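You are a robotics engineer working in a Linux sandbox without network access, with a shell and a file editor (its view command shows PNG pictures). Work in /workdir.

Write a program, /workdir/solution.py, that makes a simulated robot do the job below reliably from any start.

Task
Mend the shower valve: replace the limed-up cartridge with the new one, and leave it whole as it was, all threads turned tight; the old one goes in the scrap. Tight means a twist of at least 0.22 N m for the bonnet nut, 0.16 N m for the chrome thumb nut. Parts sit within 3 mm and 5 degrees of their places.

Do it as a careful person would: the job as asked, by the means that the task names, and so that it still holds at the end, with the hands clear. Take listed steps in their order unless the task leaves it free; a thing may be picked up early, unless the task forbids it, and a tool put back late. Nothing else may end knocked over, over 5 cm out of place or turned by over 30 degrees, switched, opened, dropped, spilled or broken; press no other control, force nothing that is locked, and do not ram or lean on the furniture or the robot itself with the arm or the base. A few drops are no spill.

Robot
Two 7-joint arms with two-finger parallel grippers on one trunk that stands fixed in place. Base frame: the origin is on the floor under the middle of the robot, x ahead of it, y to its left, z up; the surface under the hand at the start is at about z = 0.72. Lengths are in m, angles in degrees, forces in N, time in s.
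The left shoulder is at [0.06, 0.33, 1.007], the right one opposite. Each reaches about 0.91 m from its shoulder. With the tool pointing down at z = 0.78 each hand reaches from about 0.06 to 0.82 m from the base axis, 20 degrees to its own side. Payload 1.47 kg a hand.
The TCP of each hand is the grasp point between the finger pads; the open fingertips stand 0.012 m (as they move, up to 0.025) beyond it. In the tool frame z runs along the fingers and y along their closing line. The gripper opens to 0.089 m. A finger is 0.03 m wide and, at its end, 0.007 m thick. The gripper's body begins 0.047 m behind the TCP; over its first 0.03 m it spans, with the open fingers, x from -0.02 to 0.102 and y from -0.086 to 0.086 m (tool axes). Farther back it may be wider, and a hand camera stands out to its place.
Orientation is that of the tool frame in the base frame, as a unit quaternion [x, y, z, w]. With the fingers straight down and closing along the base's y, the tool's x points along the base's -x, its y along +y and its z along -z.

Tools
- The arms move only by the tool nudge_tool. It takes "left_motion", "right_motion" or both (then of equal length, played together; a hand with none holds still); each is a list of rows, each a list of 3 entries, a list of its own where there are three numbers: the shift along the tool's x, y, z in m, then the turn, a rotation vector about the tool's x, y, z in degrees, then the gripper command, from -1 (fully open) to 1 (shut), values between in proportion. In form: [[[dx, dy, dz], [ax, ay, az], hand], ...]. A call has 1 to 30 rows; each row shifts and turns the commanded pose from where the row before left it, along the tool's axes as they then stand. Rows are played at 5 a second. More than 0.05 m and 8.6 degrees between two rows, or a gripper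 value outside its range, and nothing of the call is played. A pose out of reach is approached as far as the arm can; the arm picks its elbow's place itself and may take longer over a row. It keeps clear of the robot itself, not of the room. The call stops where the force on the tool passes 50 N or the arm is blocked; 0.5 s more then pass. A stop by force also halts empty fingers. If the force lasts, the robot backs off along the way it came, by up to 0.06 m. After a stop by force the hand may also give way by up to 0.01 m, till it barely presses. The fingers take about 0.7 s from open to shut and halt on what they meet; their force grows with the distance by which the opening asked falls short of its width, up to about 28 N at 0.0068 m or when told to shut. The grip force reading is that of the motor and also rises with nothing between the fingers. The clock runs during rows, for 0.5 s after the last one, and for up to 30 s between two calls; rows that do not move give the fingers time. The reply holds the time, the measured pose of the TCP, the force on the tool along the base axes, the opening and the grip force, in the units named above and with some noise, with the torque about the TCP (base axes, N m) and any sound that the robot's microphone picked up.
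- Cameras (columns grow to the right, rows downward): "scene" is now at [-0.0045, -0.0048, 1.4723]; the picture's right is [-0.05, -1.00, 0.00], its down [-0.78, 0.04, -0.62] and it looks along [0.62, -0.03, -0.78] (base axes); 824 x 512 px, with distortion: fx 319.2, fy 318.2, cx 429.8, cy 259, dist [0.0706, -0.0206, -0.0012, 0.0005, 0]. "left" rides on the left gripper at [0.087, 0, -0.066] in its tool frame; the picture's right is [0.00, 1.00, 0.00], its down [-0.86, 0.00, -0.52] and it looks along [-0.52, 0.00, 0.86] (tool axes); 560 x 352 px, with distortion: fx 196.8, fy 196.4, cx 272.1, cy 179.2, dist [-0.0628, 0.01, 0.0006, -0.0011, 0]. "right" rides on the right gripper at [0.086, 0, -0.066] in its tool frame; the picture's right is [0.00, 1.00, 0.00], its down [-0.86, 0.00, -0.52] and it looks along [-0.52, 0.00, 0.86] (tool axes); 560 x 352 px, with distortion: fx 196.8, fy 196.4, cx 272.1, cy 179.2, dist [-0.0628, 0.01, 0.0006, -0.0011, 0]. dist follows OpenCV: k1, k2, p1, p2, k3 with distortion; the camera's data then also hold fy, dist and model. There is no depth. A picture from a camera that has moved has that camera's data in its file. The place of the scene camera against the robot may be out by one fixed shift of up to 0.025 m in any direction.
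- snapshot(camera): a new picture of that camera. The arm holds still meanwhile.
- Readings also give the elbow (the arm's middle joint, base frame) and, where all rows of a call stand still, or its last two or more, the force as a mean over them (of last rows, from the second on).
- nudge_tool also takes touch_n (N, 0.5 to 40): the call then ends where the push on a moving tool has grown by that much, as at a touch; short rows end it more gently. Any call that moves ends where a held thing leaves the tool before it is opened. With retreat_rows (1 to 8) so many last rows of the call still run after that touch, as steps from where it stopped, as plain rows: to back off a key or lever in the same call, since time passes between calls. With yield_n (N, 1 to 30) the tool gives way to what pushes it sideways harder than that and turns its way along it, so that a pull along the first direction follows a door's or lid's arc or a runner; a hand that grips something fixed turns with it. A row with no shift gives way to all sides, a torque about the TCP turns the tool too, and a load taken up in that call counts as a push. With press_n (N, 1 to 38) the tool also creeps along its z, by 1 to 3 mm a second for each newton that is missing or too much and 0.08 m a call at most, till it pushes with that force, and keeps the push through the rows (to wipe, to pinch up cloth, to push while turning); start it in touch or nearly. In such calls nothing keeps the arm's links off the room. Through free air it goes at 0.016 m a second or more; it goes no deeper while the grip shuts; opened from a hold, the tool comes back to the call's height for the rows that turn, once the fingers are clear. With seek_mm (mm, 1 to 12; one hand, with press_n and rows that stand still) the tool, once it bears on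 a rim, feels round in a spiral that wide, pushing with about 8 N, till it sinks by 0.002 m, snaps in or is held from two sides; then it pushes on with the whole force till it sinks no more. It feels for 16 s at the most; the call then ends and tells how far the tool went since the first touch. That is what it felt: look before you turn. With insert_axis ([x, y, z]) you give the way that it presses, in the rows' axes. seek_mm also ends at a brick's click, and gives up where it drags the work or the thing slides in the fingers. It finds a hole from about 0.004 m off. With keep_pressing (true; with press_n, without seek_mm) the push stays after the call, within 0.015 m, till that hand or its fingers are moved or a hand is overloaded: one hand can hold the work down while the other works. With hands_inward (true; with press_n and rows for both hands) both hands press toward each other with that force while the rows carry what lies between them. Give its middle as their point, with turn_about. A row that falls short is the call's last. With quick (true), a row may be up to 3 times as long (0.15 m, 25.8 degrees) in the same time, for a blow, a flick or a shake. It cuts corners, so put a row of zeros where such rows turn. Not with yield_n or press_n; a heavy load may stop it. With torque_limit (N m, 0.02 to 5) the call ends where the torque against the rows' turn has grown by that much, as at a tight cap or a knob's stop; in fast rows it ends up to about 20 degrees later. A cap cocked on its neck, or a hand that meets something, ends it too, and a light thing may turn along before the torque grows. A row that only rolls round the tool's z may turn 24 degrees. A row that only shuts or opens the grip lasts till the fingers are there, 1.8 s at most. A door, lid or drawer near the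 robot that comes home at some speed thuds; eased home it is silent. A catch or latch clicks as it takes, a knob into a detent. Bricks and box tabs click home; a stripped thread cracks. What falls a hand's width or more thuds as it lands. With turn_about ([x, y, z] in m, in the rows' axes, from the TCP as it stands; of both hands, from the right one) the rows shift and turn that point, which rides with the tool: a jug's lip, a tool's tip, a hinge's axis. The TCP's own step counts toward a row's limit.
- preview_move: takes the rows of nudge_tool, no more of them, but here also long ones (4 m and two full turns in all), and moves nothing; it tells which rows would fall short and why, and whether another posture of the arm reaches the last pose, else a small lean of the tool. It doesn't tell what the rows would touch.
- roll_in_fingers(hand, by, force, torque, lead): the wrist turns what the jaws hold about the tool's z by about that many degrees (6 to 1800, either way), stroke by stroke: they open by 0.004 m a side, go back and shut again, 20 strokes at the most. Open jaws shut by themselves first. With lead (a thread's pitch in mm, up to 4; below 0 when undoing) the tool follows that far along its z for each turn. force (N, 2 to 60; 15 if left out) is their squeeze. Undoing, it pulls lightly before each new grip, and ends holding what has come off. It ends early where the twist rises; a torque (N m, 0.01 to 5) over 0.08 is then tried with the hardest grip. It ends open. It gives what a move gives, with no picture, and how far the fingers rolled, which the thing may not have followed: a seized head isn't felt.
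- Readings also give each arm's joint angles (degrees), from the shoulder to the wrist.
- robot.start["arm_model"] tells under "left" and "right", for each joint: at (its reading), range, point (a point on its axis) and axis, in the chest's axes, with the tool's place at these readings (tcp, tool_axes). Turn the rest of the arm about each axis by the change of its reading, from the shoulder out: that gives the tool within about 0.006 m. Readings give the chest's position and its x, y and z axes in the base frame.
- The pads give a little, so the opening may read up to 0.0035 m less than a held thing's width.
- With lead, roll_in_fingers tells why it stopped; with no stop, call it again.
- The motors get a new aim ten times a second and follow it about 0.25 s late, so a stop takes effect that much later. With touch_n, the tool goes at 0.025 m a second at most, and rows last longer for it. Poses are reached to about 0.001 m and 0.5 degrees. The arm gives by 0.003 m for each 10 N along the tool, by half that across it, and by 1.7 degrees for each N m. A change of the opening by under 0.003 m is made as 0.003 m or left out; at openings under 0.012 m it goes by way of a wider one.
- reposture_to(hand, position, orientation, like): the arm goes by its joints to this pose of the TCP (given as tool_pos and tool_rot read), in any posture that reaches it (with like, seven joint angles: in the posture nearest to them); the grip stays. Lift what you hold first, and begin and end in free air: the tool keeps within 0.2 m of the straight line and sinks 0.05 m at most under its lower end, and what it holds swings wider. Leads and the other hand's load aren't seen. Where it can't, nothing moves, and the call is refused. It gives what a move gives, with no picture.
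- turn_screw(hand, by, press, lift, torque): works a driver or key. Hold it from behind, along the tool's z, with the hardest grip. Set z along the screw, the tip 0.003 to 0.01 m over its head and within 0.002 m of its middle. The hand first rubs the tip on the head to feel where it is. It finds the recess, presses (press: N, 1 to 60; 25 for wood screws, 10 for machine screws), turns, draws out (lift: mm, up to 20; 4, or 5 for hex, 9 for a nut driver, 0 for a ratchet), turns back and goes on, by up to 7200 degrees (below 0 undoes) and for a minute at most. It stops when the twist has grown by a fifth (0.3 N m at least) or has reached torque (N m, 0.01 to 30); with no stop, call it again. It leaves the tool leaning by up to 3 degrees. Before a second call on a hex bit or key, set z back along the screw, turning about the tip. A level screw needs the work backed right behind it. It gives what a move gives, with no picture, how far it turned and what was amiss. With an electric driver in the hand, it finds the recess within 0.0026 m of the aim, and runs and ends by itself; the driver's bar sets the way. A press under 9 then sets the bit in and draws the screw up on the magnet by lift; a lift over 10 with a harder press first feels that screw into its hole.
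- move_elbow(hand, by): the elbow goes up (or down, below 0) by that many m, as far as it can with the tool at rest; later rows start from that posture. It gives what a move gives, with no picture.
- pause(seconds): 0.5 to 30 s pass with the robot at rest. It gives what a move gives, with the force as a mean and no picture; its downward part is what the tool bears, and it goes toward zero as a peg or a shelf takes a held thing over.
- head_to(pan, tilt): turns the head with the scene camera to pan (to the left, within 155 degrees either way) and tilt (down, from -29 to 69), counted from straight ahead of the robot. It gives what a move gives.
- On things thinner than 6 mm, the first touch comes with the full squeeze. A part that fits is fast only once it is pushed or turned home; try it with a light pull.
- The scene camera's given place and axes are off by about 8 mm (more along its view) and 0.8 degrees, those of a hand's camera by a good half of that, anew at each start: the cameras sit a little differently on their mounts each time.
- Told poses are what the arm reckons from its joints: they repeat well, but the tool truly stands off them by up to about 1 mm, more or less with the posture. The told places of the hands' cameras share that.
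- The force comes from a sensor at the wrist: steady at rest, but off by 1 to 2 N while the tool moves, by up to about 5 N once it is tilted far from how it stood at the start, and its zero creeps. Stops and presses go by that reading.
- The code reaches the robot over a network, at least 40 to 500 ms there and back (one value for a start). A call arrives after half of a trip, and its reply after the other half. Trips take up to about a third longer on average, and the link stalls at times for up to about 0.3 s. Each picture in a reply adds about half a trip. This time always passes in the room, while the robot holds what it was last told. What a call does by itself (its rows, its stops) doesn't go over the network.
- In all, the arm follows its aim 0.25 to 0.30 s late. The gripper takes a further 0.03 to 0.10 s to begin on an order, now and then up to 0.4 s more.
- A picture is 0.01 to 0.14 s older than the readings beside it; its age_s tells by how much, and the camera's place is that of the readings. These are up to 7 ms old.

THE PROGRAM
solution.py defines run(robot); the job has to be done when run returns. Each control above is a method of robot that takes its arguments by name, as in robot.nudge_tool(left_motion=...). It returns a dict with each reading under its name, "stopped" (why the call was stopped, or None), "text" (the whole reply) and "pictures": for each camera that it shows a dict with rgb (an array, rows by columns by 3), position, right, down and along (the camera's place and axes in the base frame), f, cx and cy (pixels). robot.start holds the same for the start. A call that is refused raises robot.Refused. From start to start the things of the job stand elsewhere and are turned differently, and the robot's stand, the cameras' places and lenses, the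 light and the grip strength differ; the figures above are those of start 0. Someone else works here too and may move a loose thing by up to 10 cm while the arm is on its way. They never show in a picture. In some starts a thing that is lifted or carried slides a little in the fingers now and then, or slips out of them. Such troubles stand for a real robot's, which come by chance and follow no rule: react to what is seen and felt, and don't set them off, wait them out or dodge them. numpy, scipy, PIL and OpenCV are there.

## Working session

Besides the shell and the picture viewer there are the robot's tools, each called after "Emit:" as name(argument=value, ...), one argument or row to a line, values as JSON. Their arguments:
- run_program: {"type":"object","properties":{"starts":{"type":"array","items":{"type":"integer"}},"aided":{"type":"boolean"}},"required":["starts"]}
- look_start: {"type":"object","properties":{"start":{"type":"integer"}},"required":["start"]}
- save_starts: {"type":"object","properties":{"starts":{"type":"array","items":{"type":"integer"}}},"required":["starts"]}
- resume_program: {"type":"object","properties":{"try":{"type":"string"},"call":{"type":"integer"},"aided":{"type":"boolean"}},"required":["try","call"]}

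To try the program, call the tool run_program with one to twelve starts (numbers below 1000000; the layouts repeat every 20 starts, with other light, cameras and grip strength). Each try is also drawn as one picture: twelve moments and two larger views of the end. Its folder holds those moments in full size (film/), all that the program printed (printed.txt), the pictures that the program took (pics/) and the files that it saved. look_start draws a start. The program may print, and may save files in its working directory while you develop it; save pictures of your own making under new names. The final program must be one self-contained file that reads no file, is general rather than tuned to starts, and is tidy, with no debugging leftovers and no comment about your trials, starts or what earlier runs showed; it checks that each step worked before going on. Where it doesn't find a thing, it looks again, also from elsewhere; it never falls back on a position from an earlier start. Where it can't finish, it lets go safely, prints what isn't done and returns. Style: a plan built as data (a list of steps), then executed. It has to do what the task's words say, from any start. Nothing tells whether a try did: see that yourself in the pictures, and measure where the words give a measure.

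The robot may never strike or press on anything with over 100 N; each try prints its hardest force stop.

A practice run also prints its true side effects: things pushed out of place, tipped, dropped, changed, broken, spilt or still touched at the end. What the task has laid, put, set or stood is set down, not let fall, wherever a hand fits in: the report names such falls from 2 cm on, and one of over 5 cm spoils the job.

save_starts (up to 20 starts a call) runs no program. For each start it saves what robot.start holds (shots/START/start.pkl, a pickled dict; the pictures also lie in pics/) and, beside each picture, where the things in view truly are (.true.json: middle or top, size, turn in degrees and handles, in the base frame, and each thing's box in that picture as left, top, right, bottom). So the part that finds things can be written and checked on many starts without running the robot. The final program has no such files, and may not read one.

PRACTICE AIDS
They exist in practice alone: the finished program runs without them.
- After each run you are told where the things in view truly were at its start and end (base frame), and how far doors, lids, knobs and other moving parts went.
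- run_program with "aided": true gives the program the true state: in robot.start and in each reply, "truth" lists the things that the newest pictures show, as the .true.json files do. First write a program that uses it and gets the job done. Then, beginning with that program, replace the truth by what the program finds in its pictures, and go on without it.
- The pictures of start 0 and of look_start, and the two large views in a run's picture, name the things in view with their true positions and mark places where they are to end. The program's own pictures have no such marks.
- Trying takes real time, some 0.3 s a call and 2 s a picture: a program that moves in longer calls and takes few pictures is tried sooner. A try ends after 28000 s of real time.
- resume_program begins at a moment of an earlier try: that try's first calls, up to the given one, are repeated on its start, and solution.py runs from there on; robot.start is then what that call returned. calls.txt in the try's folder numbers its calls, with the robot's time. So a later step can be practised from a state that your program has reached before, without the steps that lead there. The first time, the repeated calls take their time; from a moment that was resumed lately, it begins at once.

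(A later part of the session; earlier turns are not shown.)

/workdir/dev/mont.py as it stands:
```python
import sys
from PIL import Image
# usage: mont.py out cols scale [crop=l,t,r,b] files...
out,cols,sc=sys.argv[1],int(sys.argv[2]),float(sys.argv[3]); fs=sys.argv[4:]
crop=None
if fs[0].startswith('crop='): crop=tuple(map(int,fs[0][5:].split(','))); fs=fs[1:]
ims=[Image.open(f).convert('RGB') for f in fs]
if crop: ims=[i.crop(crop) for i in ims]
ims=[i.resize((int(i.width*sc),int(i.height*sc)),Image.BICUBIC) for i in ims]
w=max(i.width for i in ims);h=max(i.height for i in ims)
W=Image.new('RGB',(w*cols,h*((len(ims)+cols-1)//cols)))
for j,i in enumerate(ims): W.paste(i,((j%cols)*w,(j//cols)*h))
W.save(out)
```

View /workdir/pics/a.png

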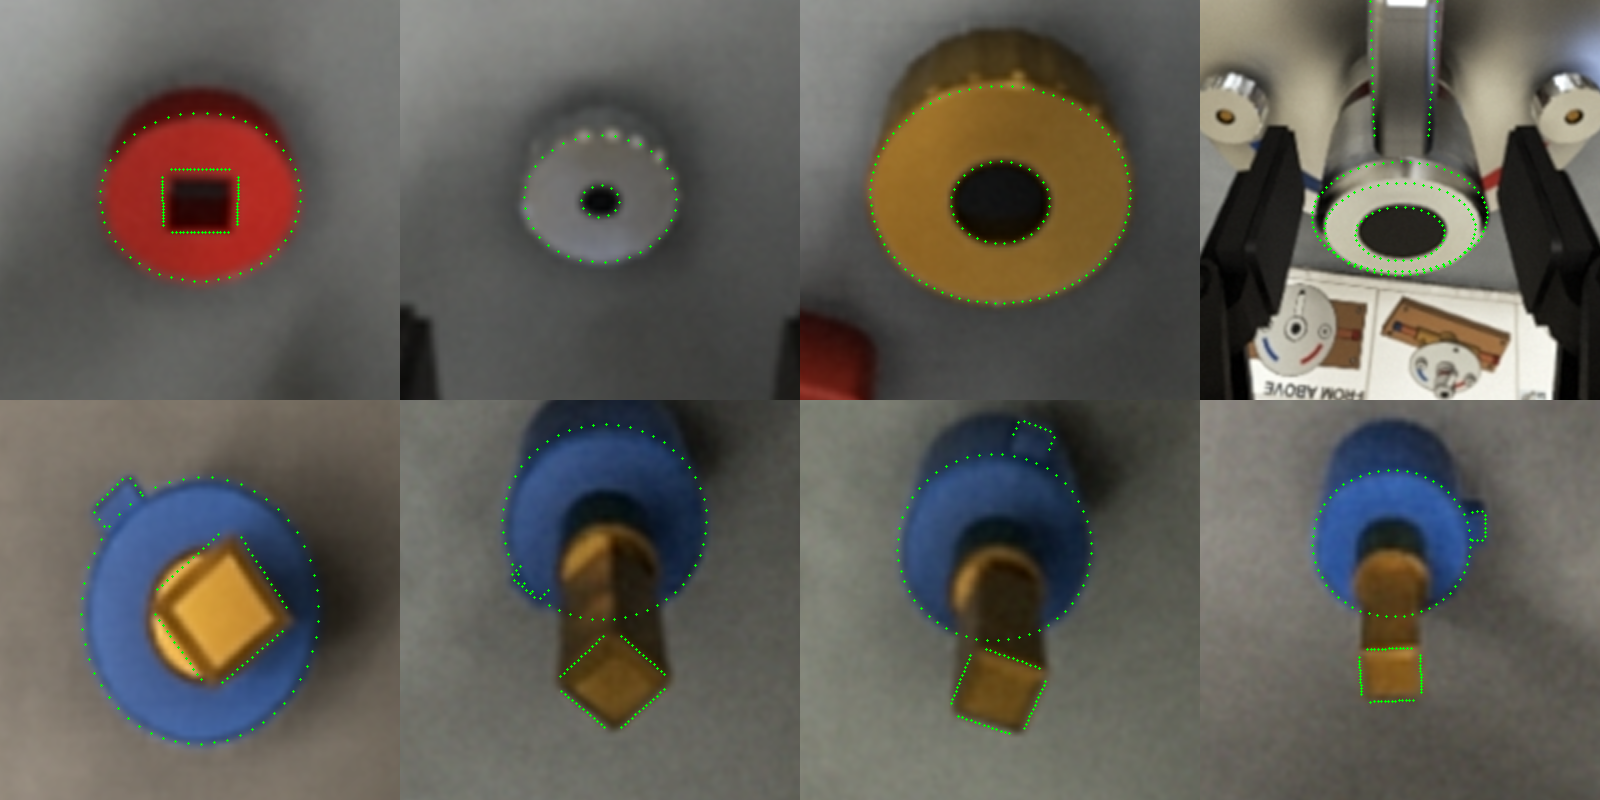

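```bash
cd /workdir; ls; ls dev runs; cat dev/head.py dev/p1_geom.py dev/p2_view.py
```

```text
dev
pics
runs
shots
solution.py
start0
dev:
e1.py
e10.py
e11.py
e2.py
e3.py
e4.py
e5.py
e6.py
e7.py
e8.py
e9.py
geo.py
head.py
lib0.py
mont.py
p1_geom.py
p2_view.py
t_cal.py
t_dims.py
t_ov.py

runs:
002_start4
003_start4
004_start0
005_start0
006_start0
007_start0
008_start0
009_start0
010_start0
011_start0
012_start0
013_start1
013_start10
013_start13
013_start14
013_start2
013_start3
013_start4
013_start5
013_start6
013_start7
013_start8
013_start9
import cv2
import numpy as np
from scipy.spatial.transform import Rotation as Rot
ARC_RADIUS=0.0615
# ---------------------------------------------------------------- geometry

def turn_z(degrees):
    return Rot.from_euler("z", degrees, degrees=True).as_matrix()


def heading(degrees):
    return np.array([np.cos(np.radians(degrees)), np.sin(np.radians(degrees))])


def bearing(vector):
    return float(np.degrees(np.arctan2(vector[1], vector[0])))


def wrap(degrees, period=360.0):
    return (degrees + period / 2) % period - period / 2


def circle(radius, z, centre=(0.0, 0.0), start=0.0, end=360.0, spacing=0.002):
    """An outline is an array of rows: a point and the edge's direction there."""
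    count = max(12, int(np.radians(end - start) * radius / spacing))
    a = np.radians(start + (end - start) * (np.arange(count) + 0.5) / count)
    return np.stack([centre[0] + radius * np.cos(a), centre[1] + radius * np.sin(a),
                     0 * a + z, -np.sin(a), np.cos(a), 0 * a], axis=1)


def line(start, end, spacing=0.001):
    start, end = np.array(start, float), np.array(end, float)
    length = np.linalg.norm(end - start)
    count = max(2, int(length / spacing))
    share = (np.arange(count)[:, None] + 0.5) / count
    return np.hstack([start + share * (end - start), np.tile((end - start) / length, (count, 1))])


def square(side, z):
    a, b = side / 2, side / 2 - 0.0012
    edge = line((a, -b, z), (a, b, z), 0.0006)
    return np.vstack([placed(edge, np.zeros(3), turn_z(90 * k)) for k in range(4)])


def placed(outline, position, rotation):
    return np.hstack([outline[:, :3] @ rotation.T + position, outline[:, 3:] @ rotation.T])

# ---------------------------------------------------------------- pictures

class View:
    """A picture with its camera; mount is the camera's small offset from its told place."""

    def __init__(self, picture, mount=np.zeros(6)):
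        self.picture = picture
        self.rgb = cv2.GaussianBlur(np.asarray(picture["rgb"], np.float32), (0, 0), 0.6)
        self.slopes = [cv2.Scharr(self.rgb, -1, 1 - k, k) / 32 for k in (0, 1)]
        self.told = np.array([picture[k] for k in ("right", "down", "along")], float)
        self.set_mount(mount)

    def set_mount(self, mount):
        self.position = np.array(self.picture["position"]) + mount[:3] @ self.told
        self.axes = Rot.from_rotvec(mount[3:]).as_matrix() @ self.told

    def project(self, points):
        p = self.picture
        local = (points - self.position) @ self.axes.T
        depth = np.maximum(local[..., 2], 1e-3)
        x, y = local[..., 0] / depth, local[..., 1] / depth
        k1, k2, p1, p2, k3 = p.get("dist", np.zeros(5))
        r2 = x * x + y * y
        gain = 1 + r2 * (k1 + r2 * (k2 + r2 * k3))
        u = p["f"] * (x * gain + 2 * p1 * x * y + p2 * (r2 + 2 * x * x)) + p["cx"]
        v = p.get("fy", p["f"]) * (y * gain + p1 * (r2 + 2 * y * y) + 2 * p2 * x * y) + p["cy"]
        return np.where((r2 < 3.5)[..., None], np.stack([u, v], axis=-1), -1000.0)

    def shows(self, pixels, margin=3):
        height, width = self.rgb.shape[:2]
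        return np.all((pixels > margin) & (pixels < [width - 1 - margin, height - 1 - margin]), axis=-1)

    def plan(self, centre, z, reach, cell):
        """The picture laid out on a level plane: colours, where they are known, and their places."""
        steps = np.arange(-round(reach / cell), round(reach / cell) + 1) * cell
        x, y = np.meshgrid(centre[0] + steps, centre[1] + steps)
        places = np.stack([x, y, np.full_like(x, z)], axis=-1)
        pixels = self.project(places)
        return sample(self.rgb, pixels), self.shows(pixels), places

    def edges(self, outline, reach):
        """For each point of an outline: the nearest clear edge, its normal and its strength."""
        pixels = self.project(outline[:, :3])
        along = self.project(outline[:, :3] + 1e-4 * outline[:, 3:]) - pixels
        along /= np.linalg.norm(along, axis=1, keepdims=True) + 1e-9
        normal = along[:, ::-1] * [-1, 1]
        steps = np.arange(-reach - 0.5, reach + 0.75, 0.5)
        probes = pixels[:, None] + steps[None, :, None] * normal[:, None]
        slope = np.stack([sample(s, probes) for s in self.slopes], axis=-1)
        across = np.linalg.norm(np.einsum("nsck,nk->nsc", slope, normal), axis=-1)
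        askew = np.linalg.norm(np.einsum("nsck,nk->nsc", slope, along), axis=-1)
        before, here, after = across[:, :-2], across[:, 1:-1], across[:, 2:]
        clear = np.maximum(here - askew[:, 1:-1], 0) * ((here >= before) & (here > after))
        best = np.argmax(np.sqrt(clear) * np.exp(-0.5 * (steps[1:-1] / reach) ** 2), axis=1)
        before, here, after, clear = (a[np.arange(len(best)), best] for a in (before, here, after, clear))
        shift = steps[1:-1][best] + 0.25 * (after - before) / np.maximum(2 * here - before - after, 1e-6)
        strength = np.clip((clear - 1.0) / 5.0, 0, 1) * self.shows(pixels)
        shift = np.where(strength > 0, shift, 0.0)
        return pixels + shift[:, None] * normal, normal, strength


def sample(image, pixels):
    pixels = pixels.astype(np.float32)
    return cv2.remap(image, pixels[..., 0], pixels[..., 1], cv2.INTER_CUBIC, borderMode=cv2.BORDER_REPLICATE)


def fit_edges(lay_out, guess, spread, reaches=(3, 2, 1.5, 1)):
    """Adjusts parameters until the outlines lie on the pictures' edges.

    lay_out(parameters) gives (view, outline) pairs; spread is how far each parameter may be
    from the guess. Returns the parameters and the share of the outlines that was seen."""
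    guess, spread = np.array(guess, float), np.array(spread, float)
    scaled = np.zeros(len(guess))

    def misses(x):
        pairs = zip(lay_out(guess + spread * x), found)
        return np.concatenate([np.sum((view.project(outline[:, :3]) - edge) * normal, axis=1)
                               for (view, outline), (edge, normal, _) in pairs])

    for reach in reaches:
        found = [view.edges(outline, reach) for view, outline in lay_out(guess + spread * scaled)]
        strength = np.concatenate([f[2] for f in found])
        for _ in range(4):
            miss = misses(scaled)
            slope = np.stack([(misses(scaled + 0.01 * e) - miss) / 0.01 for e in np.eye(len(guess))], axis=1)
            weight = strength / (1 + (miss / (0.35 * reach)) ** 2) * (np.abs(slope).max(axis=1) < 1e3)
            scaled -= np.linalg.solve(slope.T @ (slope * weight[:, None]) + np.eye(len(guess)),
                                      slope.T @ (miss * weight) + scaled)
    return guess + spread * scaled, float(np.mean(strength * (np.abs(misses(scaled)) < 0.8)))


def tint(rgb, colour):
    """How strongly each pixel is red, blue or brass, from 0 to 1."""
    r, g, b = np.moveaxis(rgb, -1, 0)
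    excess = {"red": r - 1.25 * np.maximum(g, b), "blue": b - 1.2 * r - 0.3 * np.maximum(g - b, 0),
              "brass": np.minimum(r, 1.4 * g) - 1.3 * b}[colour]
    return np.clip(excess / (rgb.max(axis=-1) + 15) / 0.2 - 0.3, 0, 1).astype(np.float32)


def find_arcs(view, near, z, reach, cell=0.002):
    """Finds the face plate by its red and blue arcs: place, turn and how well they match."""
    rgb, known, places = view.plan(near, z, reach + 0.07, cell)
    red, blue = (tint(rgb, colour) * known for colour in ("red", "blue"))
    steps = np.arange(-round(0.08 / cell), round(0.08 / cell) + 1) * cell
    x, y = np.meshgrid(steps, steps)
    best = (None, 0.0, 0.0)
    for yaw in np.arange(-180, 180, 4.0):
        match = []
        for marks, side in ((red, 1), (blue, -1)):
            radial = np.abs(np.hypot(x, y) - ARC_RADIUS)
            around = np.abs(wrap(np.degrees(np.arctan2(y, x)) - yaw - side * 45))
            arc = (radial < 0.004) & (around < 22)
            rim = (radial < 0.015) & (around < 34) & ~((radial < 0.008) & (around < 27))
            match.append(cv2.filter2D(marks, -1, arc / arc.sum() - rim / rim.sum(), borderType=cv2.BORDER_CONSTANT))
        score = np.sqrt(np.maximum(match[0], 0) * np.maximum(match[1], 0))
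        at = np.unravel_index(np.argmax(score), score.shape)
        if score[at] > best[2]:
            best = (places[at], yaw, float(score[at]))
    return best
```

```bash
cd /workdir/dev; cat lib0.py; echo ------; cat t_cal.py; echo ------; cat t_ov.py; echo -----; cat geo.py; nproc; free -g
```

```text
import numpy as np, cv2, pickle
from scipy.spatial.transform import Rotation as Rot

DOWN = np.diag([-1.0, 1.0, -1.0])
def Rz(d): return Rot.from_euler('z', d, degrees=True).as_matrix()
def Ry(d): return Rot.from_euler('y', d, degrees=True).as_matrix()
def Rx(d): return Rot.from_euler('x', d, degrees=True).as_matrix()
def down(yaw=0.0, pitch=0.0): return Rz(yaw) @ Ry(-pitch) @ DOWN
def gripcmd(gap): return float(np.clip(1 - 2 * gap / 0.089, -1, 1))
def tip(gap): return float(np.interp(gap, [0, .012, .024, .035, .045, .055, .07, .089], [.024, .0248, .0249, .0243, .0232, .0218, .0183, .012]))
def short(t): return '; '.join(f"{x['name']} {x.get('centre', x.get('top'))} {x['size']} y{x['yaw']} t{x.get('tilt')}" for x in t)

class Bot:
    verbose = False
    def __init__(s, robot):
        s.r = robot; s.last = robot.start; s.n = 0; s.cmd = {}
        s.grip = {h: (1.0 if s.last[h+'_gripper_force'] > 5 else gripcmd(s.last[h+'_finger_gap'])) for h in ('left', 'right')}
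        for h in ('left', 'right'): s.sync(h)
    def sync(s, h): s.cmd[h] = (s.pos(h), s.rot(h))
    def pos(s, h): return np.array(s.last[h + '_tool_pos'], float)
    def rot(s, h): return Rot.from_quat(s.last[h + '_tool_rot']).as_matrix()
    def rep(s, h, tag=''):
        l = s.last; R = s.rot(h)
        e = Rot.from_matrix(R @ DOWN.T).as_euler('xyz', degrees=True)
        print(f'#{s.n}', tag, 'p', *l[h+'_tool_pos'], 'e', *np.round(e, 1), 'F', *l[h+'_wrist_force'], 'T', *l[h+'_wrist_torque'], 'g', l[h+'_finger_gap'], l[h+'_gripper_force'], 'j7', l[h+'_joint angles'][6])
        extra = [x for x in l['text'].split('\n') if not x.startswith(('left_', 'right_', 'chest', 'head pan', 'time_s')) and 'joints allow' not in x]
        if extra: print('    >>', ' | '.join(extra).replace("; the commanded pose now lies on the row's line, as far along as the tool got", '').replace('the force on the tool changed by as much as was asked', 'touch'))
    def call(s, name, **k):
        s.n += 1
        s.last = getattr(s.r, name)(**k); return s.last
    def rows(s, h, p, R, step=0.03, turn=8.0, n=None):
        p0, R0 = s.cmd[h]
        rv = Rot.from_matrix(R0.T @ R).as_rotvec()
        if n is None:
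            n = max(1, int(np.ceil(max(np.linalg.norm(p - p0) / step, np.degrees(np.linalg.norm(rv)) / turn) - 1e-6)))
        out = []
        for i in range(n):
            Ri = R0 @ Rot.from_rotvec(rv * i / n).as_matrix()
            out.append([(Ri.T @ (p - p0) / n).tolist(), np.degrees(rv / n).tolist(), s.grip[h]])
        return out
    def move(s, h, p=None, R=None, gap=None, step=0.03, turn=8.0, still=0, tag=None, z=None, **k):
        p = s.cmd[h][0].copy() if p is None else np.array(p, float); R = s.cmd[h][1] if R is None else R
        if z is not None: p[2] = z
        if gap is not None: s.grip[h] = gripcmd(gap)
        rows = s.rows(h, p, R, step, turn) + [[[0, 0, 0], [0, 0, 0], s.grip[h]]] * still
        s.cmd[h] = (p, R)
        for i in range(0, len(rows), 30):
            s.call('nudge_tool', **{h + '_motion': rows[i:i + 30]}, **k)
            if s.last['stopped'] or 'out of reach' in s.last['text'] or 'press_n' in k:
                s.sync(h); tag = tag or 'STOP'; break
        if tag: s.rep(h, tag)
    def go(s, h, p=None, R=None, z=None, tol=0.0003, tag=None, **k):
        p = s.cmd[h][0].copy() if p is None else np.array(p, float); R = s.cmd[h][1] if R is None else R
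        if z is not None: p[2] = z
        s.move(h, p, R, **k)
        for i in range(3):
            e = s.pos(h) - p; er = Rot.from_matrix(s.rot(h) @ R.T).as_rotvec()
            if np.linalg.norm(e) < tol * (1 + i / 2) + 0.0002 and np.degrees(np.linalg.norm(er)) < 0.45: break
            if np.degrees(np.linalg.norm(er)) < 0.45: er = er * 0
            s.cmd[h] = (p + 0.7 * e, Rot.from_rotvec(0.7 * er).as_matrix() @ R)
            s.move(h, p, R)
        if tag: s.rep(h, tag + ' (%d)' % i)
    def yaw(s, h):
        R = s.cmd[h][1] @ DOWN.T; y = np.degrees(np.arctan2(R[1, 0] - R[0, 1], R[0, 0] + R[1, 1]))
        g = (s.last[h + '_joint angles'][6] + 150) * (1 if h == 'left' else -1)
        return y + 360 * round((g - y) / 360)
    def spin(s, h, yaw, turn=23.0, tag=None, **k):
        d = yaw - s.yaw(h); n = int(np.ceil(abs(d) / turn))
        if n == 0: return
        s.call('nudge_tool', **{h + '_motion': [[[0, 0, 0], [0, 0, -d / n], s.grip[h]]] * n}, **k)
        s.cmd[h] = (s.cmd[h][0], s.cmd[h][1] @ Rz(-d))
        if s.last['stopped'] or 'out of reach' in s.last['text'] or 'press_n' in k: s.sync(h); tag = tag or 'STOP'
        if tag: s.rep(h, tag)
    def jaws(s, h, gap, n=1, tag='jaws'):
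        s.grip[h] = gripcmd(gap)
        s.call('nudge_tool', **{h + '_motion': [[[0, 0, 0], [0, 0, 0], s.grip[h]]] * n})
        if tag: s.rep(h, tag)
    def roll(s, h, **k):
        s.call('roll_in_fingers', hand=h, **k); s.sync(h); s.rep(h, 'roll %s' % k)
        s.grip[h] = 1.0 if s.last[h+'_gripper_force'] > 5 else gripcmd(s.last[h+'_finger_gap'])
    def snap(s, cam, name, show=None):
        s.n += 1
        r = s.r.snapshot(camera=cam)
        p = r['pictures'][cam]
        d = dict(p); d['readings'] = {k: v for k, v in s.last.items() if k not in ('pictures',)}; d['truth'] = r.get('truth')
        pickle.dump(d, open(name + '.pkl', 'wb'))
        cv2.imwrite(name + '.png', p['rgb'][:, :, ::-1])
        s.truth = r.get('truth')
        if show is not None and s.truth: print('   truth', name, short([t for t in s.truth if any(w in t['name'] for w in show.split(','))]))
        return p
    def aim(s, h, target, dist, yaw=0.0, pitch=0.0):
        R = down(yaw, pitch)
        al = R @ np.array([-0.52, 0, 0.855])
        cam = np.array(target) - al * dist
        return cam - R @ np.array([0.0865, 0, -0.066]), R
------
for f in ('head','p1_geom','p2_view'): exec(open(f'/workdir/dev/{f}.py').read())
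import pickle,time,sys
from geo import truth0
D=dict(r1=0.057,r2=0.066,a1=22,a2=68,R=0.0815,dx=-0.066,dr=0.0055,cap=0.011,capz=0.058,hole=0.003,nut=0.012,nz=0.014,ny=0.06)
def model(D):
    o={}
    for s in (1,-1):
        lo,hi=sorted((s*(D['a1']+2),s*(D['a2']-2)))
        o[f'in{s}']=circle(D['r1'],0,start=lo,end=hi); o[f'out{s}']=circle(D['r2'],0,start=lo,end=hi)
        for k in ('a1','a2'): o[f'{k}{s}']=line([*heading(s*D[k])*(D['r1']+0.0015),0],[*heading(s*D[k])*(D['r2']-0.0015),0])
    o['dot']=circle(D['dr'],0,(D['dx'],0),spacing=0.0015)
    o['cap']=circle(D['cap'],D['capz'])
    o['rim']=circle(D['R'],0,spacing=0.006)
    return np.vstack(list(o.values()))
def load(i,h,ns): return [View(pickle.load(open(f'/workdir/runs/013_start{i}/{h}{n}.pkl','rb'))) for n in ns]
def calib(views,M,V0,yaw0,zs=0.003):
    def lay(p):
        o=placed(M,p[:3],turn_z(p[3]))
        for v in views: v.set_mount(p[4:])
        return [(v,o) for v in views]
    # colour seed
    obs=[]
    for v in views:
        P,yaw,sc=find_arcs(v,V0,0.807,0.03)
        if sc>0.45:
            pts=np.array([P+[*heading(yaw+s*45)*ARC_RADIUS,0] for s in (1,-1)]); obs.append((v,v.project(pts)))
    from scipy.optimize import least_squares
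    g=np.array([*V0[:2],0.807,yaw0,0,0,0,0,0,0]); sp=np.array([0.03,0.03,zs,5,.004,.004,.004,.007,.007,.007])
    def res(x):
        p=g+sp*x; pts=np.array([p[:3]+[*heading(p[3]+s*45)*ARC_RADIUS,0] for s in (1,-1)]); out=[x]
        for v,px in obs: v.set_mount(p[4:]); out.append((v.project(pts)-px).ravel()/1.5)
        return np.concatenate(out)
    p=g+sp*least_squares(res,np.zeros(10),loss='soft_l1').x
    p2,q=fit_edges(lay,p,sp,(4,3,2,1.5,1)); lay(p2)
    return p2,q,p,len(obs)
ST=[1,2,3,4,5,6,7,8,9,10,13,14]
if __name__=='__main__':
    t=time.time()
    for i in ST:
        V=np.array([t for t in truth0(i) if t['name']=='face plate'][0]['centre']); V[2]=0.807
        sc=View(pickle.load(open(f'/workdir/runs/013_start{i}/sc.pkl','rb')))
        P,yaw,s=find_arcs(sc,(0.5,0),0.807,0.35,0.003)
        print(i,'scene',np.round((P-V)*1000),yaw,round(s,2),end=' | ')
        for h in ('left','right'):
            vs=load(i,h,range(8))
            p,q,p0,n=calib(vs,model(D),P,yaw)
            print(n,np.round((p[:3]-V)*1000,1),round(p[3],1),'q%.2f'%q,end=' | ')
            pickle.dump(p,open(f'/tmp/cal{i}{h}.pkl','wb'))
        print()
    print(time.time()-t)
------
from t_cal import *
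D.update(r1=0.0573,r2=0.0658,R=0.0814,dx=-0.0647,dr=0.0057,cap=0.0109,capz=0.0584)
def L(run,n,m=np.zeros(6)): return View(pickle.load(open(f'/workdir/runs/{run}/{n}.pkl','rb')),m)
def crop(v,o,c=None,half=45,S=5):
    px=v.project(o[:,:3]); c=px.mean(0) if c is None else c
    M=np.array([[S,0,(half-c[0])*S],[0,S,(half-c[1])*S]],float)
    im=cv2.warpAffine(v.picture['rgb'],M,(2*half*S,2*half*S),flags=cv2.INTER_CUBIC)
    for q in (px-c+half)*S: cv2.circle(im,(int(round(q[0])),int(round(q[1]))),1,(0,255,0),-1)
    return im
def save(T,cols,name='a'):
    while len(T)%cols: T.append(T[0]*0)
    cv2.imwrite(f'/workdir/pics/{name}.png',np.vstack([np.hstack(T[k:k+cols]) for k in range(0,len(T),cols)])[:,:,::-1])
if __name__=='__main__':
    vs=[L('005_start0',n) for n in 'a0 a2 a4 a5 a6 a7 a9'.split()]+[L('008_start0',n) for n in 'e1 e3 e4'.split()]+[L('006_start0','b1')]
    p,q,_,n=calib(vs,model(D),[0.525,-0.05],0,0.0001); print(p.round(4),q); m=p[4:]; pickle.dump(m,open('/tmp/m0.pkl','wb'))
    def fit(v,o,P,yaw):
        r,q=fit_edges(lambda p:[(v,placed(o,[p[0],p[1],P[2]],turn_z(p[2])))],[P[0],P[1],yaw],[0.003,0.003,3]); print(r.round(4),round(q,2))
        return placed(o,[r[0],r[1],P[2]],turn_z(r[2]))
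    ring=np.vstack([circle(0.016,0.011),square(0.012,0.011)]); nut=np.vstack([circle(0.012,0.014),circle(0.003,0.014)])
    bon=np.vstack([circle(0.0265,0.029),circle(0.01,0.029)])
    han=np.vstack([circle(0.0109,0.0304),circle(0.0185,0.030),circle(0.022,0.027)]+[line((-0.026,s*0.006,0.024),(-0.06,s*0.006,0.024),0.002) for s in (1,-1)])
    cart=np.vstack([circle(0.0175,0.043),square(0.0104,0.1)]+[line((-0.018,s*0.0035,0.033),(-0.0215,s*0.0035,0.033)) for s in (1,-1)]+[line((-0.0215,-0.003,0.033),(-0.0215,0.003,0.033))])
    T=[]
    v=L('005_start0','a8',m); T.append(crop(v,fit(v,ring,[0.445,0.27,0.72],20),half=40))
    v=L('008_start0','e0',m); T.append(crop(v,fit(v,nut,[0.446,0.351,0.72],20),half=40))
    v=L('009_start0','f4',m); T.append(crop(v,fit(v,bon,[0.566,0.391,0.72],20),half=50,S=4))
    v=L('005_start0','a1',m); T.append(crop(v,placed(han,[0.525,-0.05,0.835],turn_z(0)),half=100,S=2))
    for i,n in ((4,'cart1'),(5,'cart2'),(13,'cart2'),(2,'cart3')):
        V=np.array([t for t in truth0(i) if t['name']=='face plate'][0]['centre'])
        p,*_=calib(load(i,'right',range(8)),model(D),V,0,0.0001)
        t=[t for t in truth0(i) if t['name']=='new cartridge'][0]
        v=L(f'013_start{i}',n,p[4:]); yaw=t['yaw']+90; P=np.array(t['centre'][:2])+0.002*heading(yaw); print(P,yaw)
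        T.append(crop(v,fit(v,cart,[*P,0.72],yaw),half=40))
    save(T,4)
-----
import numpy as np, cv2, pickle, json
def proj(p,P):
    A=np.array([p['right'],p['down'],p['along']]); c=(np.asarray(P)-p['position'])@A.T
    x=c[...,0]/c[...,2]; y=c[...,1]/c[...,2]; k1,k2,p1,p2,k3=p['dist']; r2=x*x+y*y
    g=1+k1*r2+k2*r2*r2
    u=p['f']*(x*g+2*p1*x*y+p2*(r2+2*x*x))+p['cx']; v=p['fy']*(y*g+p1*(r2+2*y*y)+2*p2*x*y)+p['cy']
    bad=(c[...,2]<0.01)|(r2>4)
    return np.where(bad,-99,u),np.where(bad,-99,v)
def top(p,c,z,hx,hy,res):
    xs=np.arange(hx,-hx,-res); ys=np.arange(hy,-hy,-res)
    X,Y=np.meshgrid(c[0]+xs,c[1]+ys,indexing='ij')
    u,v=proj(p,np.stack([X,Y,np.full_like(X,z)],-1))
    return cv2.remap(p['rgb'],u.astype('f4'),v.astype('f4'),cv2.INTER_CUBIC)
def truth0(i):
    out=[]
    for c in ['scene','left','right']: out+=json.load(open(f'/workdir/shots/{i}/pics/000_{c}.true.json'))['things']
    return out
2
               total        used        free      shared  buff/cache   available
Mem:               3           0           3           0           0           3
Swap:              0           0           0
```

```bash
cd /workdir; ls runs/005_start0 runs/008_start0 runs/009_start0 runs/010_start0 runs/011_start0 runs/013_start4; for i in 4 5 6 7 8 9 10; do echo "--- e$i"; cat dev/e$i.py; done
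```

```text
runs/005_start0:
a0.pkl
a0.png
a1.pkl
a1.png
a2.pkl
a2.png
a3.pkl
a3.png
a4.pkl
a4.png
a5.pkl
a5.png
a6.pkl
a6.png
a7.pkl
a7.png
a8.pkl
a8.png
a9.pkl
a9.png
calls.txt
film
film.png
pics
printed.txt
solution.py

runs/008_start0:
calls.txt
e0.pkl
e0.png
e1.pkl
e1.png
e2.pkl
e2.png
e3.pkl
e3.png
e4.pkl
e4.png
e5.pkl
e5.png
e6.pkl
e6.png
e7.pkl
e7.png
e8.pkl
e8.png
film
film.png
pics
printed.txt
solution.py

runs/009_start0:
calls.txt
f0.pkl
f0.png
f1.pkl
f1.png
f2.pkl
f2.png
f3.pkl
f3.png
f4.pkl
f4.png
f5.pkl
f5.png
f6.pkl
f6.png
film
film.png
pics
printed.txt
solution.py

runs/010_start0:
calls.txt
film
film.png
g0.pkl
g0.png
g1.pkl
g1.png
g2.pkl
g2.png
g3.pkl
g3.png
g4.pkl
g4.png
g5.pkl
g5.png
g6.pkl
g6.png
g7.pkl
g7.png
g8.pkl
g8.png
h0.pkl
h0.png
h1.pkl
h1.png
h2.pkl
h2.png
pics
printed.txt
solution.py

runs/011_start0:
calls.txt
film
film.png
i0.pkl
i0.png
i1.pkl
i1.png
i2.pkl
i2.png
i3.pkl
i3.png
j00.pkl
j00.png
j01.pkl
j01.png
j10.pkl
j10.png
j11.pkl
j11.png
j20.pkl
j20.png
j21.pkl
j21.png
k0.pkl
k0.png
k1.pkl
k1.png
k2.pkl
k2.png
k3.pkl
k3.png
k4.pkl
k4.png
pics
printed.txt
solution.py

runs/013_start4:
calls.txt
cart0.pkl
cart0.png
cart1.pkl
cart1.png
cart2.pkl
cart2.png
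cart3.pkl
cart3.png
film
film.png
left0.pkl
left0.png
left1.pkl
left1.png
left2.pkl
left2.png
left3.pkl
left3.png
left4.pkl
left4.png
left5.pkl
left5.png
left6.pkl
left6.png
left7.pkl
left7.png
pics
printed.txt
right0.pkl
right0.png
right1.pkl
right1.png
right2.pkl
right2.png
right3.pkl
right3.png
right4.pkl
right4.png
right5.pkl
right5.png
right6.pkl
right6.png
right7.pkl
right7.png
sc.pkl
sc.png
solution.py
--- e4
def run(robot):
    b = Bot(robot); b.n=46
    h='left'
    V=np.array([0.525,-0.05])
    b.move(h,[V[0],V[1]+0.06,0.834],down(60),step=0.015,still=2,tag='at nut')
    b.snap(h,'b0','thumb')
    b.roll(h,by=-360,force=30,lead=-1.5)
    b.snap(h,'b1','thumb')
    b.roll(h,by=-360,force=30,lead=-1.5)
    b.snap(h,'b2','thumb')
    print(b.last['text'])
--- e5
def run(robot):
    b = Bot(robot); b.n=52
    h='left'
    V=np.array([0.525,-0.05])
    b.move(h,[V[0],V[1]+0.06,0.836],down(-120),step=0.015,still=2,tag='at nut')
    for i in range(8):
        b.roll(h,by=-360,force=20,lead=-1.0)
        b.snap(h,'c%d'%i,'thumb')
        if b.last[h+'_gripper_force']>5: break
    b.move(h,z=0.87,step=0.005,tag='up')
    b.snap(h,'d','thumb')
--- e6
def park(b,h,xy,yaw,gap,z0=0.76):
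    b.move(h,z=0.92); b.spin(h,yaw)
    b.move(h,[*xy,0.92],down(yaw))
    b.move(h,z=z0)
    b.move(h,z=z0-0.028,step=0.001,touch_n=2,tag='set')
    b.jaws(h,gap)
    b.move(h,z=0.80)
def run(robot):
    b = Bot(robot); b.n=65
    h='left'
    V=np.array([0.525,-0.05])
    park(b,h,V+[-0.08,0.40],40,0.04)
    b.snap(h,'e0','thumb')
    b.move(h,z=0.92)
    b.move(h,[V[0],V[1]-0.06,0.92],down(0),gap=0.04)
    b.snap(h,'e1')
    b.move(h,z=0.834,step=0.015,still=2,tag='at nut')
    for i in range(3):
        b.roll(h,by=-1800,force=20,lead=-1.0)
        b.snap(h,'e2','thumb')
        if b.last[h+'_gripper_force']>5: break
    b.move(h,z=0.87,step=0.005,tag='up')
    park(b,h,V+[-0.08,0.47],40,0.04)
    b.move(h,z=0.92)
    b.move(h,[*V,0.92],down(0),gap=0.055)
    b.snap(h,'e3')
    b.move(h,z=0.81+tip(0.04),step=0.015,still=2,tag='at collar')
    b.snap(h,'e4')
    b.jaws(h,0)
    for i in range(4):
        b.move(h,z=b.cmd[h][0][2]+0.002*(1+i//2),step=0.001,still=2,tag='pull')
    b.move(h,z=0.92,step=0.01,still=2,tag='up')
    b.snap(h,'e5','plate,bonnet')
    b.move(h,[V[0]+0.06,V[1]+0.21,0.92],down(0))
    b.move(h,z=0.77)
    b.move(h,z=0.742,step=0.001,touch_n=2,tag='set')
    b.jaws(h,0.055)
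    b.move(h,z=0.84)
    b.snap(h,'e6','plate')
    b.move(h,z=0.92)
    b.move(h,[*V,0.92],down(0),gap=0.07)
    b.snap(h,'e7','')
    p,R=b.aim(h,[*V,0.78],0.14,0,30)
    b.move(h,p,R); b.snap(h,'e8')
    b.move(h,[*V,0.92],down(0),gap=0.07)
--- e7
def run(robot):
    b = Bot(robot); b.n=115
    h='left'
    V=np.array([0.525,-0.05])
    b.go(h,[*V,0.90],down(0),gap=0.066,tag='over')
    b.go(h,[*V,0.814],down(0),step=0.015,tag='at bonnet')
    b.snap(h,'f0','bonnet')
    b.roll(h,by=-360,force=30,lead=-1.5)
    b.snap(h,'f1','bonnet')
    for i in range(3):
        b.roll(h,by=-1800,force=30,lead=-1.5)
        b.snap(h,'f2','bonnet')
        if b.last[h+'_gripper_force']>5: break
    b.move(h,z=0.85,step=0.005,tag='up')
    b.move(h,z=0.92,step=0.01,tag='up')
    b.snap(h,'f3','bonnet')
    b.spin(h,20)
    b.move(h,[V[0]+0.04,V[1]+0.44,0.92],down(20))
    b.move(h,z=0.78)
    b.move(h,z=0.752,step=0.001,touch_n=2,tag='set')
    b.jaws(h,0.07)
    b.move(h,z=0.82)
    b.snap(h,'f4','bonnet')
    b.move(h,z=0.92)
    b.go(h,[*V,0.90],down(0),gap=0.05,tag='over')
    b.snap(h,'f5','limed')
    p,R=b.aim(h,[*V,0.78],0.14,0,30)
    b.move(h,p,R); b.snap(h,'f6')
    b.go(h,[*V,0.90],down(0),gap=0.05)
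--- e8
def run(robot):
    b = Bot(robot); b.n=146
    h='left'
    V=np.array([0.525,-0.05])
    b.go(h,[*V,0.85],down(0),gap=0.03,step=0.015,tag='at stem')
    b.jaws(h,0)
    b.snap(h,'g0','limed')
    for i in range(6):
        b.move(h,z=b.cmd[h][0][2]+0.002*(1+i//2),step=0.001,still=2,tag='pull')
    b.move(h,z=0.93,step=0.005,tag='up')
    b.snap(h,'g1','limed')
    b.move(h,[0.685,0.31,0.93],down(20))
    b.move(h,z=0.835)
    b.move(h,z=0.808,step=0.001,touch_n=2,tag='set')
    b.jaws(h,0.04)
    b.move(h,z=0.93)
    b.snap(h,'g2','limed')
    b.move(h,[0.45,0.3,0.98],down(20))
    h='right'
    b.go(h,[*V,0.88],down(0),gap=0.04,tag='over')
    b.snap(h,'g3')
    b.move(h,z=0.93)
    C=np.array([0.5279,-0.3017])
    b.move(h,[*C,0.93],down(-21))
    b.go(h,z=0.815,step=0.015,tag='at new')
    b.snap(h,'g4')
    b.jaws(h,0)
    b.move(h,z=0.93,step=0.015,tag='up')
    b.move(h,[*V,0.93],down(0))
    b.go(h,z=0.89,tag='over')
    b.snap(h,'g5','new')
    b.move(h,z=0.848,step=0.002,touch_n=5,tag='insert')
    b.snap(h,'g6','new')
    b.move(h,z=0.846,step=0.001,touch_n=10,tag='insert')
    b.snap(h,'g7','new')
    b.jaws(h,0.04)
    b.move(h,z=0.93,step=0.015)
    b.snap(h,'g8','new')
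    b.move(h,[0.4,-0.35,1.0])
    h='left'
    b.move(h,[0.566,0.391,0.92],down(20),gap=0.07)
    b.go(h,[0.5655,0.391,0.7605],tag='at bonnet')
    b.jaws(h,0)
    b.move(h,z=0.92)
    b.move(h,[*V,0.92],down(0))
    b.spin(h,300)
    b.go(h,[*V,0.90],down(300),tag='over')
    b.snap(h,'h0','bonnet')
    b.go(h,[*V,0.835],down(300),step=0.01,tag='low')
    b.move(h,z=0.812,step=0.001,touch_n=4,tag='on thread')
    b.snap(h,'h1','bonnet')
    for i in range(4):
        b.roll(h,by=1800,force=30,lead=1.5,torque=0.3)
        b.snap(h,'h2','bonnet')
        if 'stopped' in b.last['text']: break
--- e9
def twist(b,h,n=6,d=2.0):
    b.jaws(h,0,3)
    for i in range(n):
        b.spin(h,b.yaw(h)-d); b.jaws(h,0,3,tag='tw')
        if abs(b.last[h+'_wrist_torque'][2])>0.3: break
def run(robot):
    b = Bot(robot); b.n=206
    h='left'
    V=np.array([0.525,-0.05])
    b.go(h,[*V,0.818],down(182),tag='at bonnet')
    twist(b,h,8,0.5)
    b.jaws(h,0.07)
    b.snap(h,'i0','bonnet')
    b.move(h,z=0.92); b.spin(h,0)
    b.move(h,[0.586,0.16,0.92],down(0),gap=0.055)
    b.go(h,[0.586,0.159,0.765],tag='at plate')
    b.jaws(h,0)
    b.move(h,z=0.92,step=0.015)
    b.move(h,[*V,0.92])
    b.go(h,z=0.90,tag='over')
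    b.snap(h,'i1','plate')
    b.move(h,z=0.86,step=0.003,touch_n=3,tag='down')
    b.move(h,z=0.83,step=0.001,touch_n=4,tag='seat')
    b.snap(h,'i2','plate')
    b.jaws(h,0.055)
    b.move(h,z=0.92)
    b.snap(h,'i3','plate')
    for xy,sy,off in (([0.446,0.351],0.06,0.0),([0.446,0.421],-0.06,0.001)):
        b.spin(h,40)
        b.move(h,[*xy,0.92],down(40),gap=0.04)
        b.go(h,[*xy,0.7465],tag='at nut')
        b.jaws(h,0)
        b.move(h,z=0.92)
        b.move(h,[V[0],V[1]+sy,0.92])
        b.spin(h,300)
        b.go(h,[V[0]+off,V[1]+sy,0.852],down(300),tag='over')
        b.snap(h,'j0%d'%(sy>0),'thumb')
        b.move(h,z=0.832,step=0.001,touch_n=3,tag='on thread')
        b.snap(h,'j1%d'%(sy>0),'thumb')
        for i in range(5):
            b.roll(h,by=1800,force=20,lead=1.0,torque=0.22)
            b.snap(h,'j2%d'%(sy>0),'thumb')
            if 'stopped' in b.last['text']: break
        twist(b,h,8,0.5)
        b.jaws(h,0.04)
        b.move(h,z=0.92)
    b.spin(h,20)
    b.move(h,[0.445,0.27,0.92],down(20),gap=0.05)
    b.go(h,z=0.7462,tag='at ring'); b.jaws(h,0)
    b.move(h,z=0.92); b.move(h,[*V,0.92],down(0)); b.go(h,z=0.89,tag='over')
    b.snap(h,'k0','ring')
    b.move(h,z=0.848,step=0.0015,touch_n=3,tag='ring on')
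    b.snap(h,'k1','ring')
    b.jaws(h,0.05); b.move(h,z=0.92)
    b.move(h,[0.4452,0.1702,0.92],down(20),gap=0.06)
    b.go(h,z=0.7458,tag='at handle'); b.jaws(h,0)
    b.move(h,z=0.92); b.move(h,[*V,0.92],down(0)); b.go(h,z=0.89,tag='over')
    b.snap(h,'k2','handle')
    b.move(h,z=0.858,step=0.0012,touch_n=4,tag='handle on')
    b.snap(h,'k3','handle')
    b.jaws(h,0.06); b.move(h,z=0.95)
    b.snap(h,'k4','')
--- e10
def ty(b):
    t=[x for x in b.last.get('truth',[]) if 'thumb' in x['name'] and x['centre'][1]>-0.05]
    return (t[0]['yaw'],t[0]['centre'][2]) if t else None
def steps(b,h,n,d,tag):
    out=[]
    for i in range(n):
        b.spin(h,b.yaw(h)+d)
        R=b.rot(h)@DOWN.T
        out.append('%.1f:%.2f:%s'%(np.degrees(np.arctan2(R[1,0],R[0,0])),b.last[h+'_wrist_torque'][2],ty(b)[0]))
    print(tag,' '.join(out))
def run(robot):
    b = Bot(robot)
    h='left'
    V=np.array([0.525,-0.05])
    b.move('right',[0.35,-0.4,1.05],down())
    b.move(h,[V[0],V[1]+0.06,0.92],down(90),gap=0.04)
    b.snap(h,'a')
    b.go(h,z=0.834,step=0.015,tag='at nut')
    b.jaws(h,0,3)
    steps(b,h,12,0.5,'undo')
    steps(b,h,8,3,'undo')
    steps(b,h,8,-2,'do')
    steps(b,h,30,-1,'do')
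    b.jaws(h,0.04); print(ty(b))
    b.jaws(h,0,3)
    steps(b,h,12,0.5,'undo')
    steps(b,h,6,5,'undo')
    for lim in (0.1,0.15,0.2,0.25,0.3):
        b.spin(h,b.yaw(h)-30,turn=1.0,torque_limit=lim,tag='lim%.2f'%lim); print(ty(b))
        b.jaws(h,0.04,tag=None); b.spin(h,90); b.jaws(h,0,tag=None)
    b.jaws(h,0.04,tag=None); print(ty(b))
```

View /workdir/start0/pics/000_scene.png

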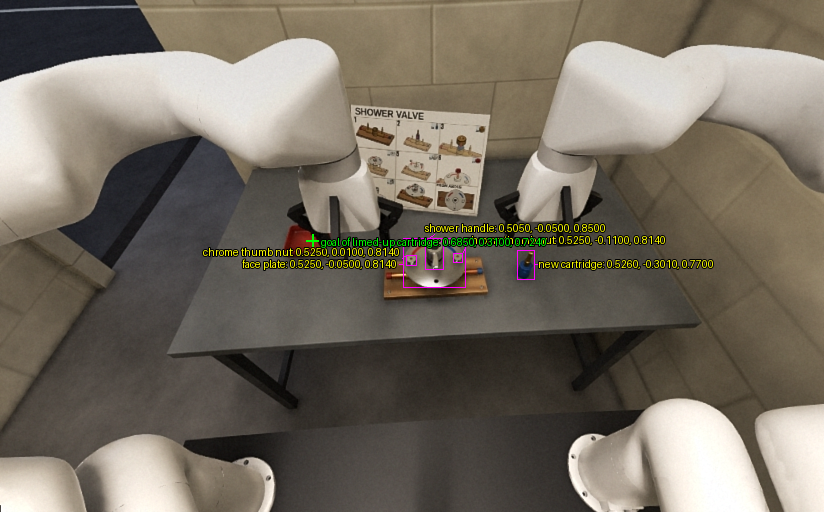

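```bash
cd /workdir/runs; python3 ../dev/mont.py /workdir/pics/a.png 3 1 005_start0/a8.png 008_start0/e0.png 008_start0/e5.png 008_start0/e6.png 008_start0/e7.png 009_start0/f3.png 009_start0/f4.png 009_start0/f5.png 010_start0/g1.png 010_start0/g2.png 010_start0/g3.png 010_start0/g5.png
```

```text
(no output)
```

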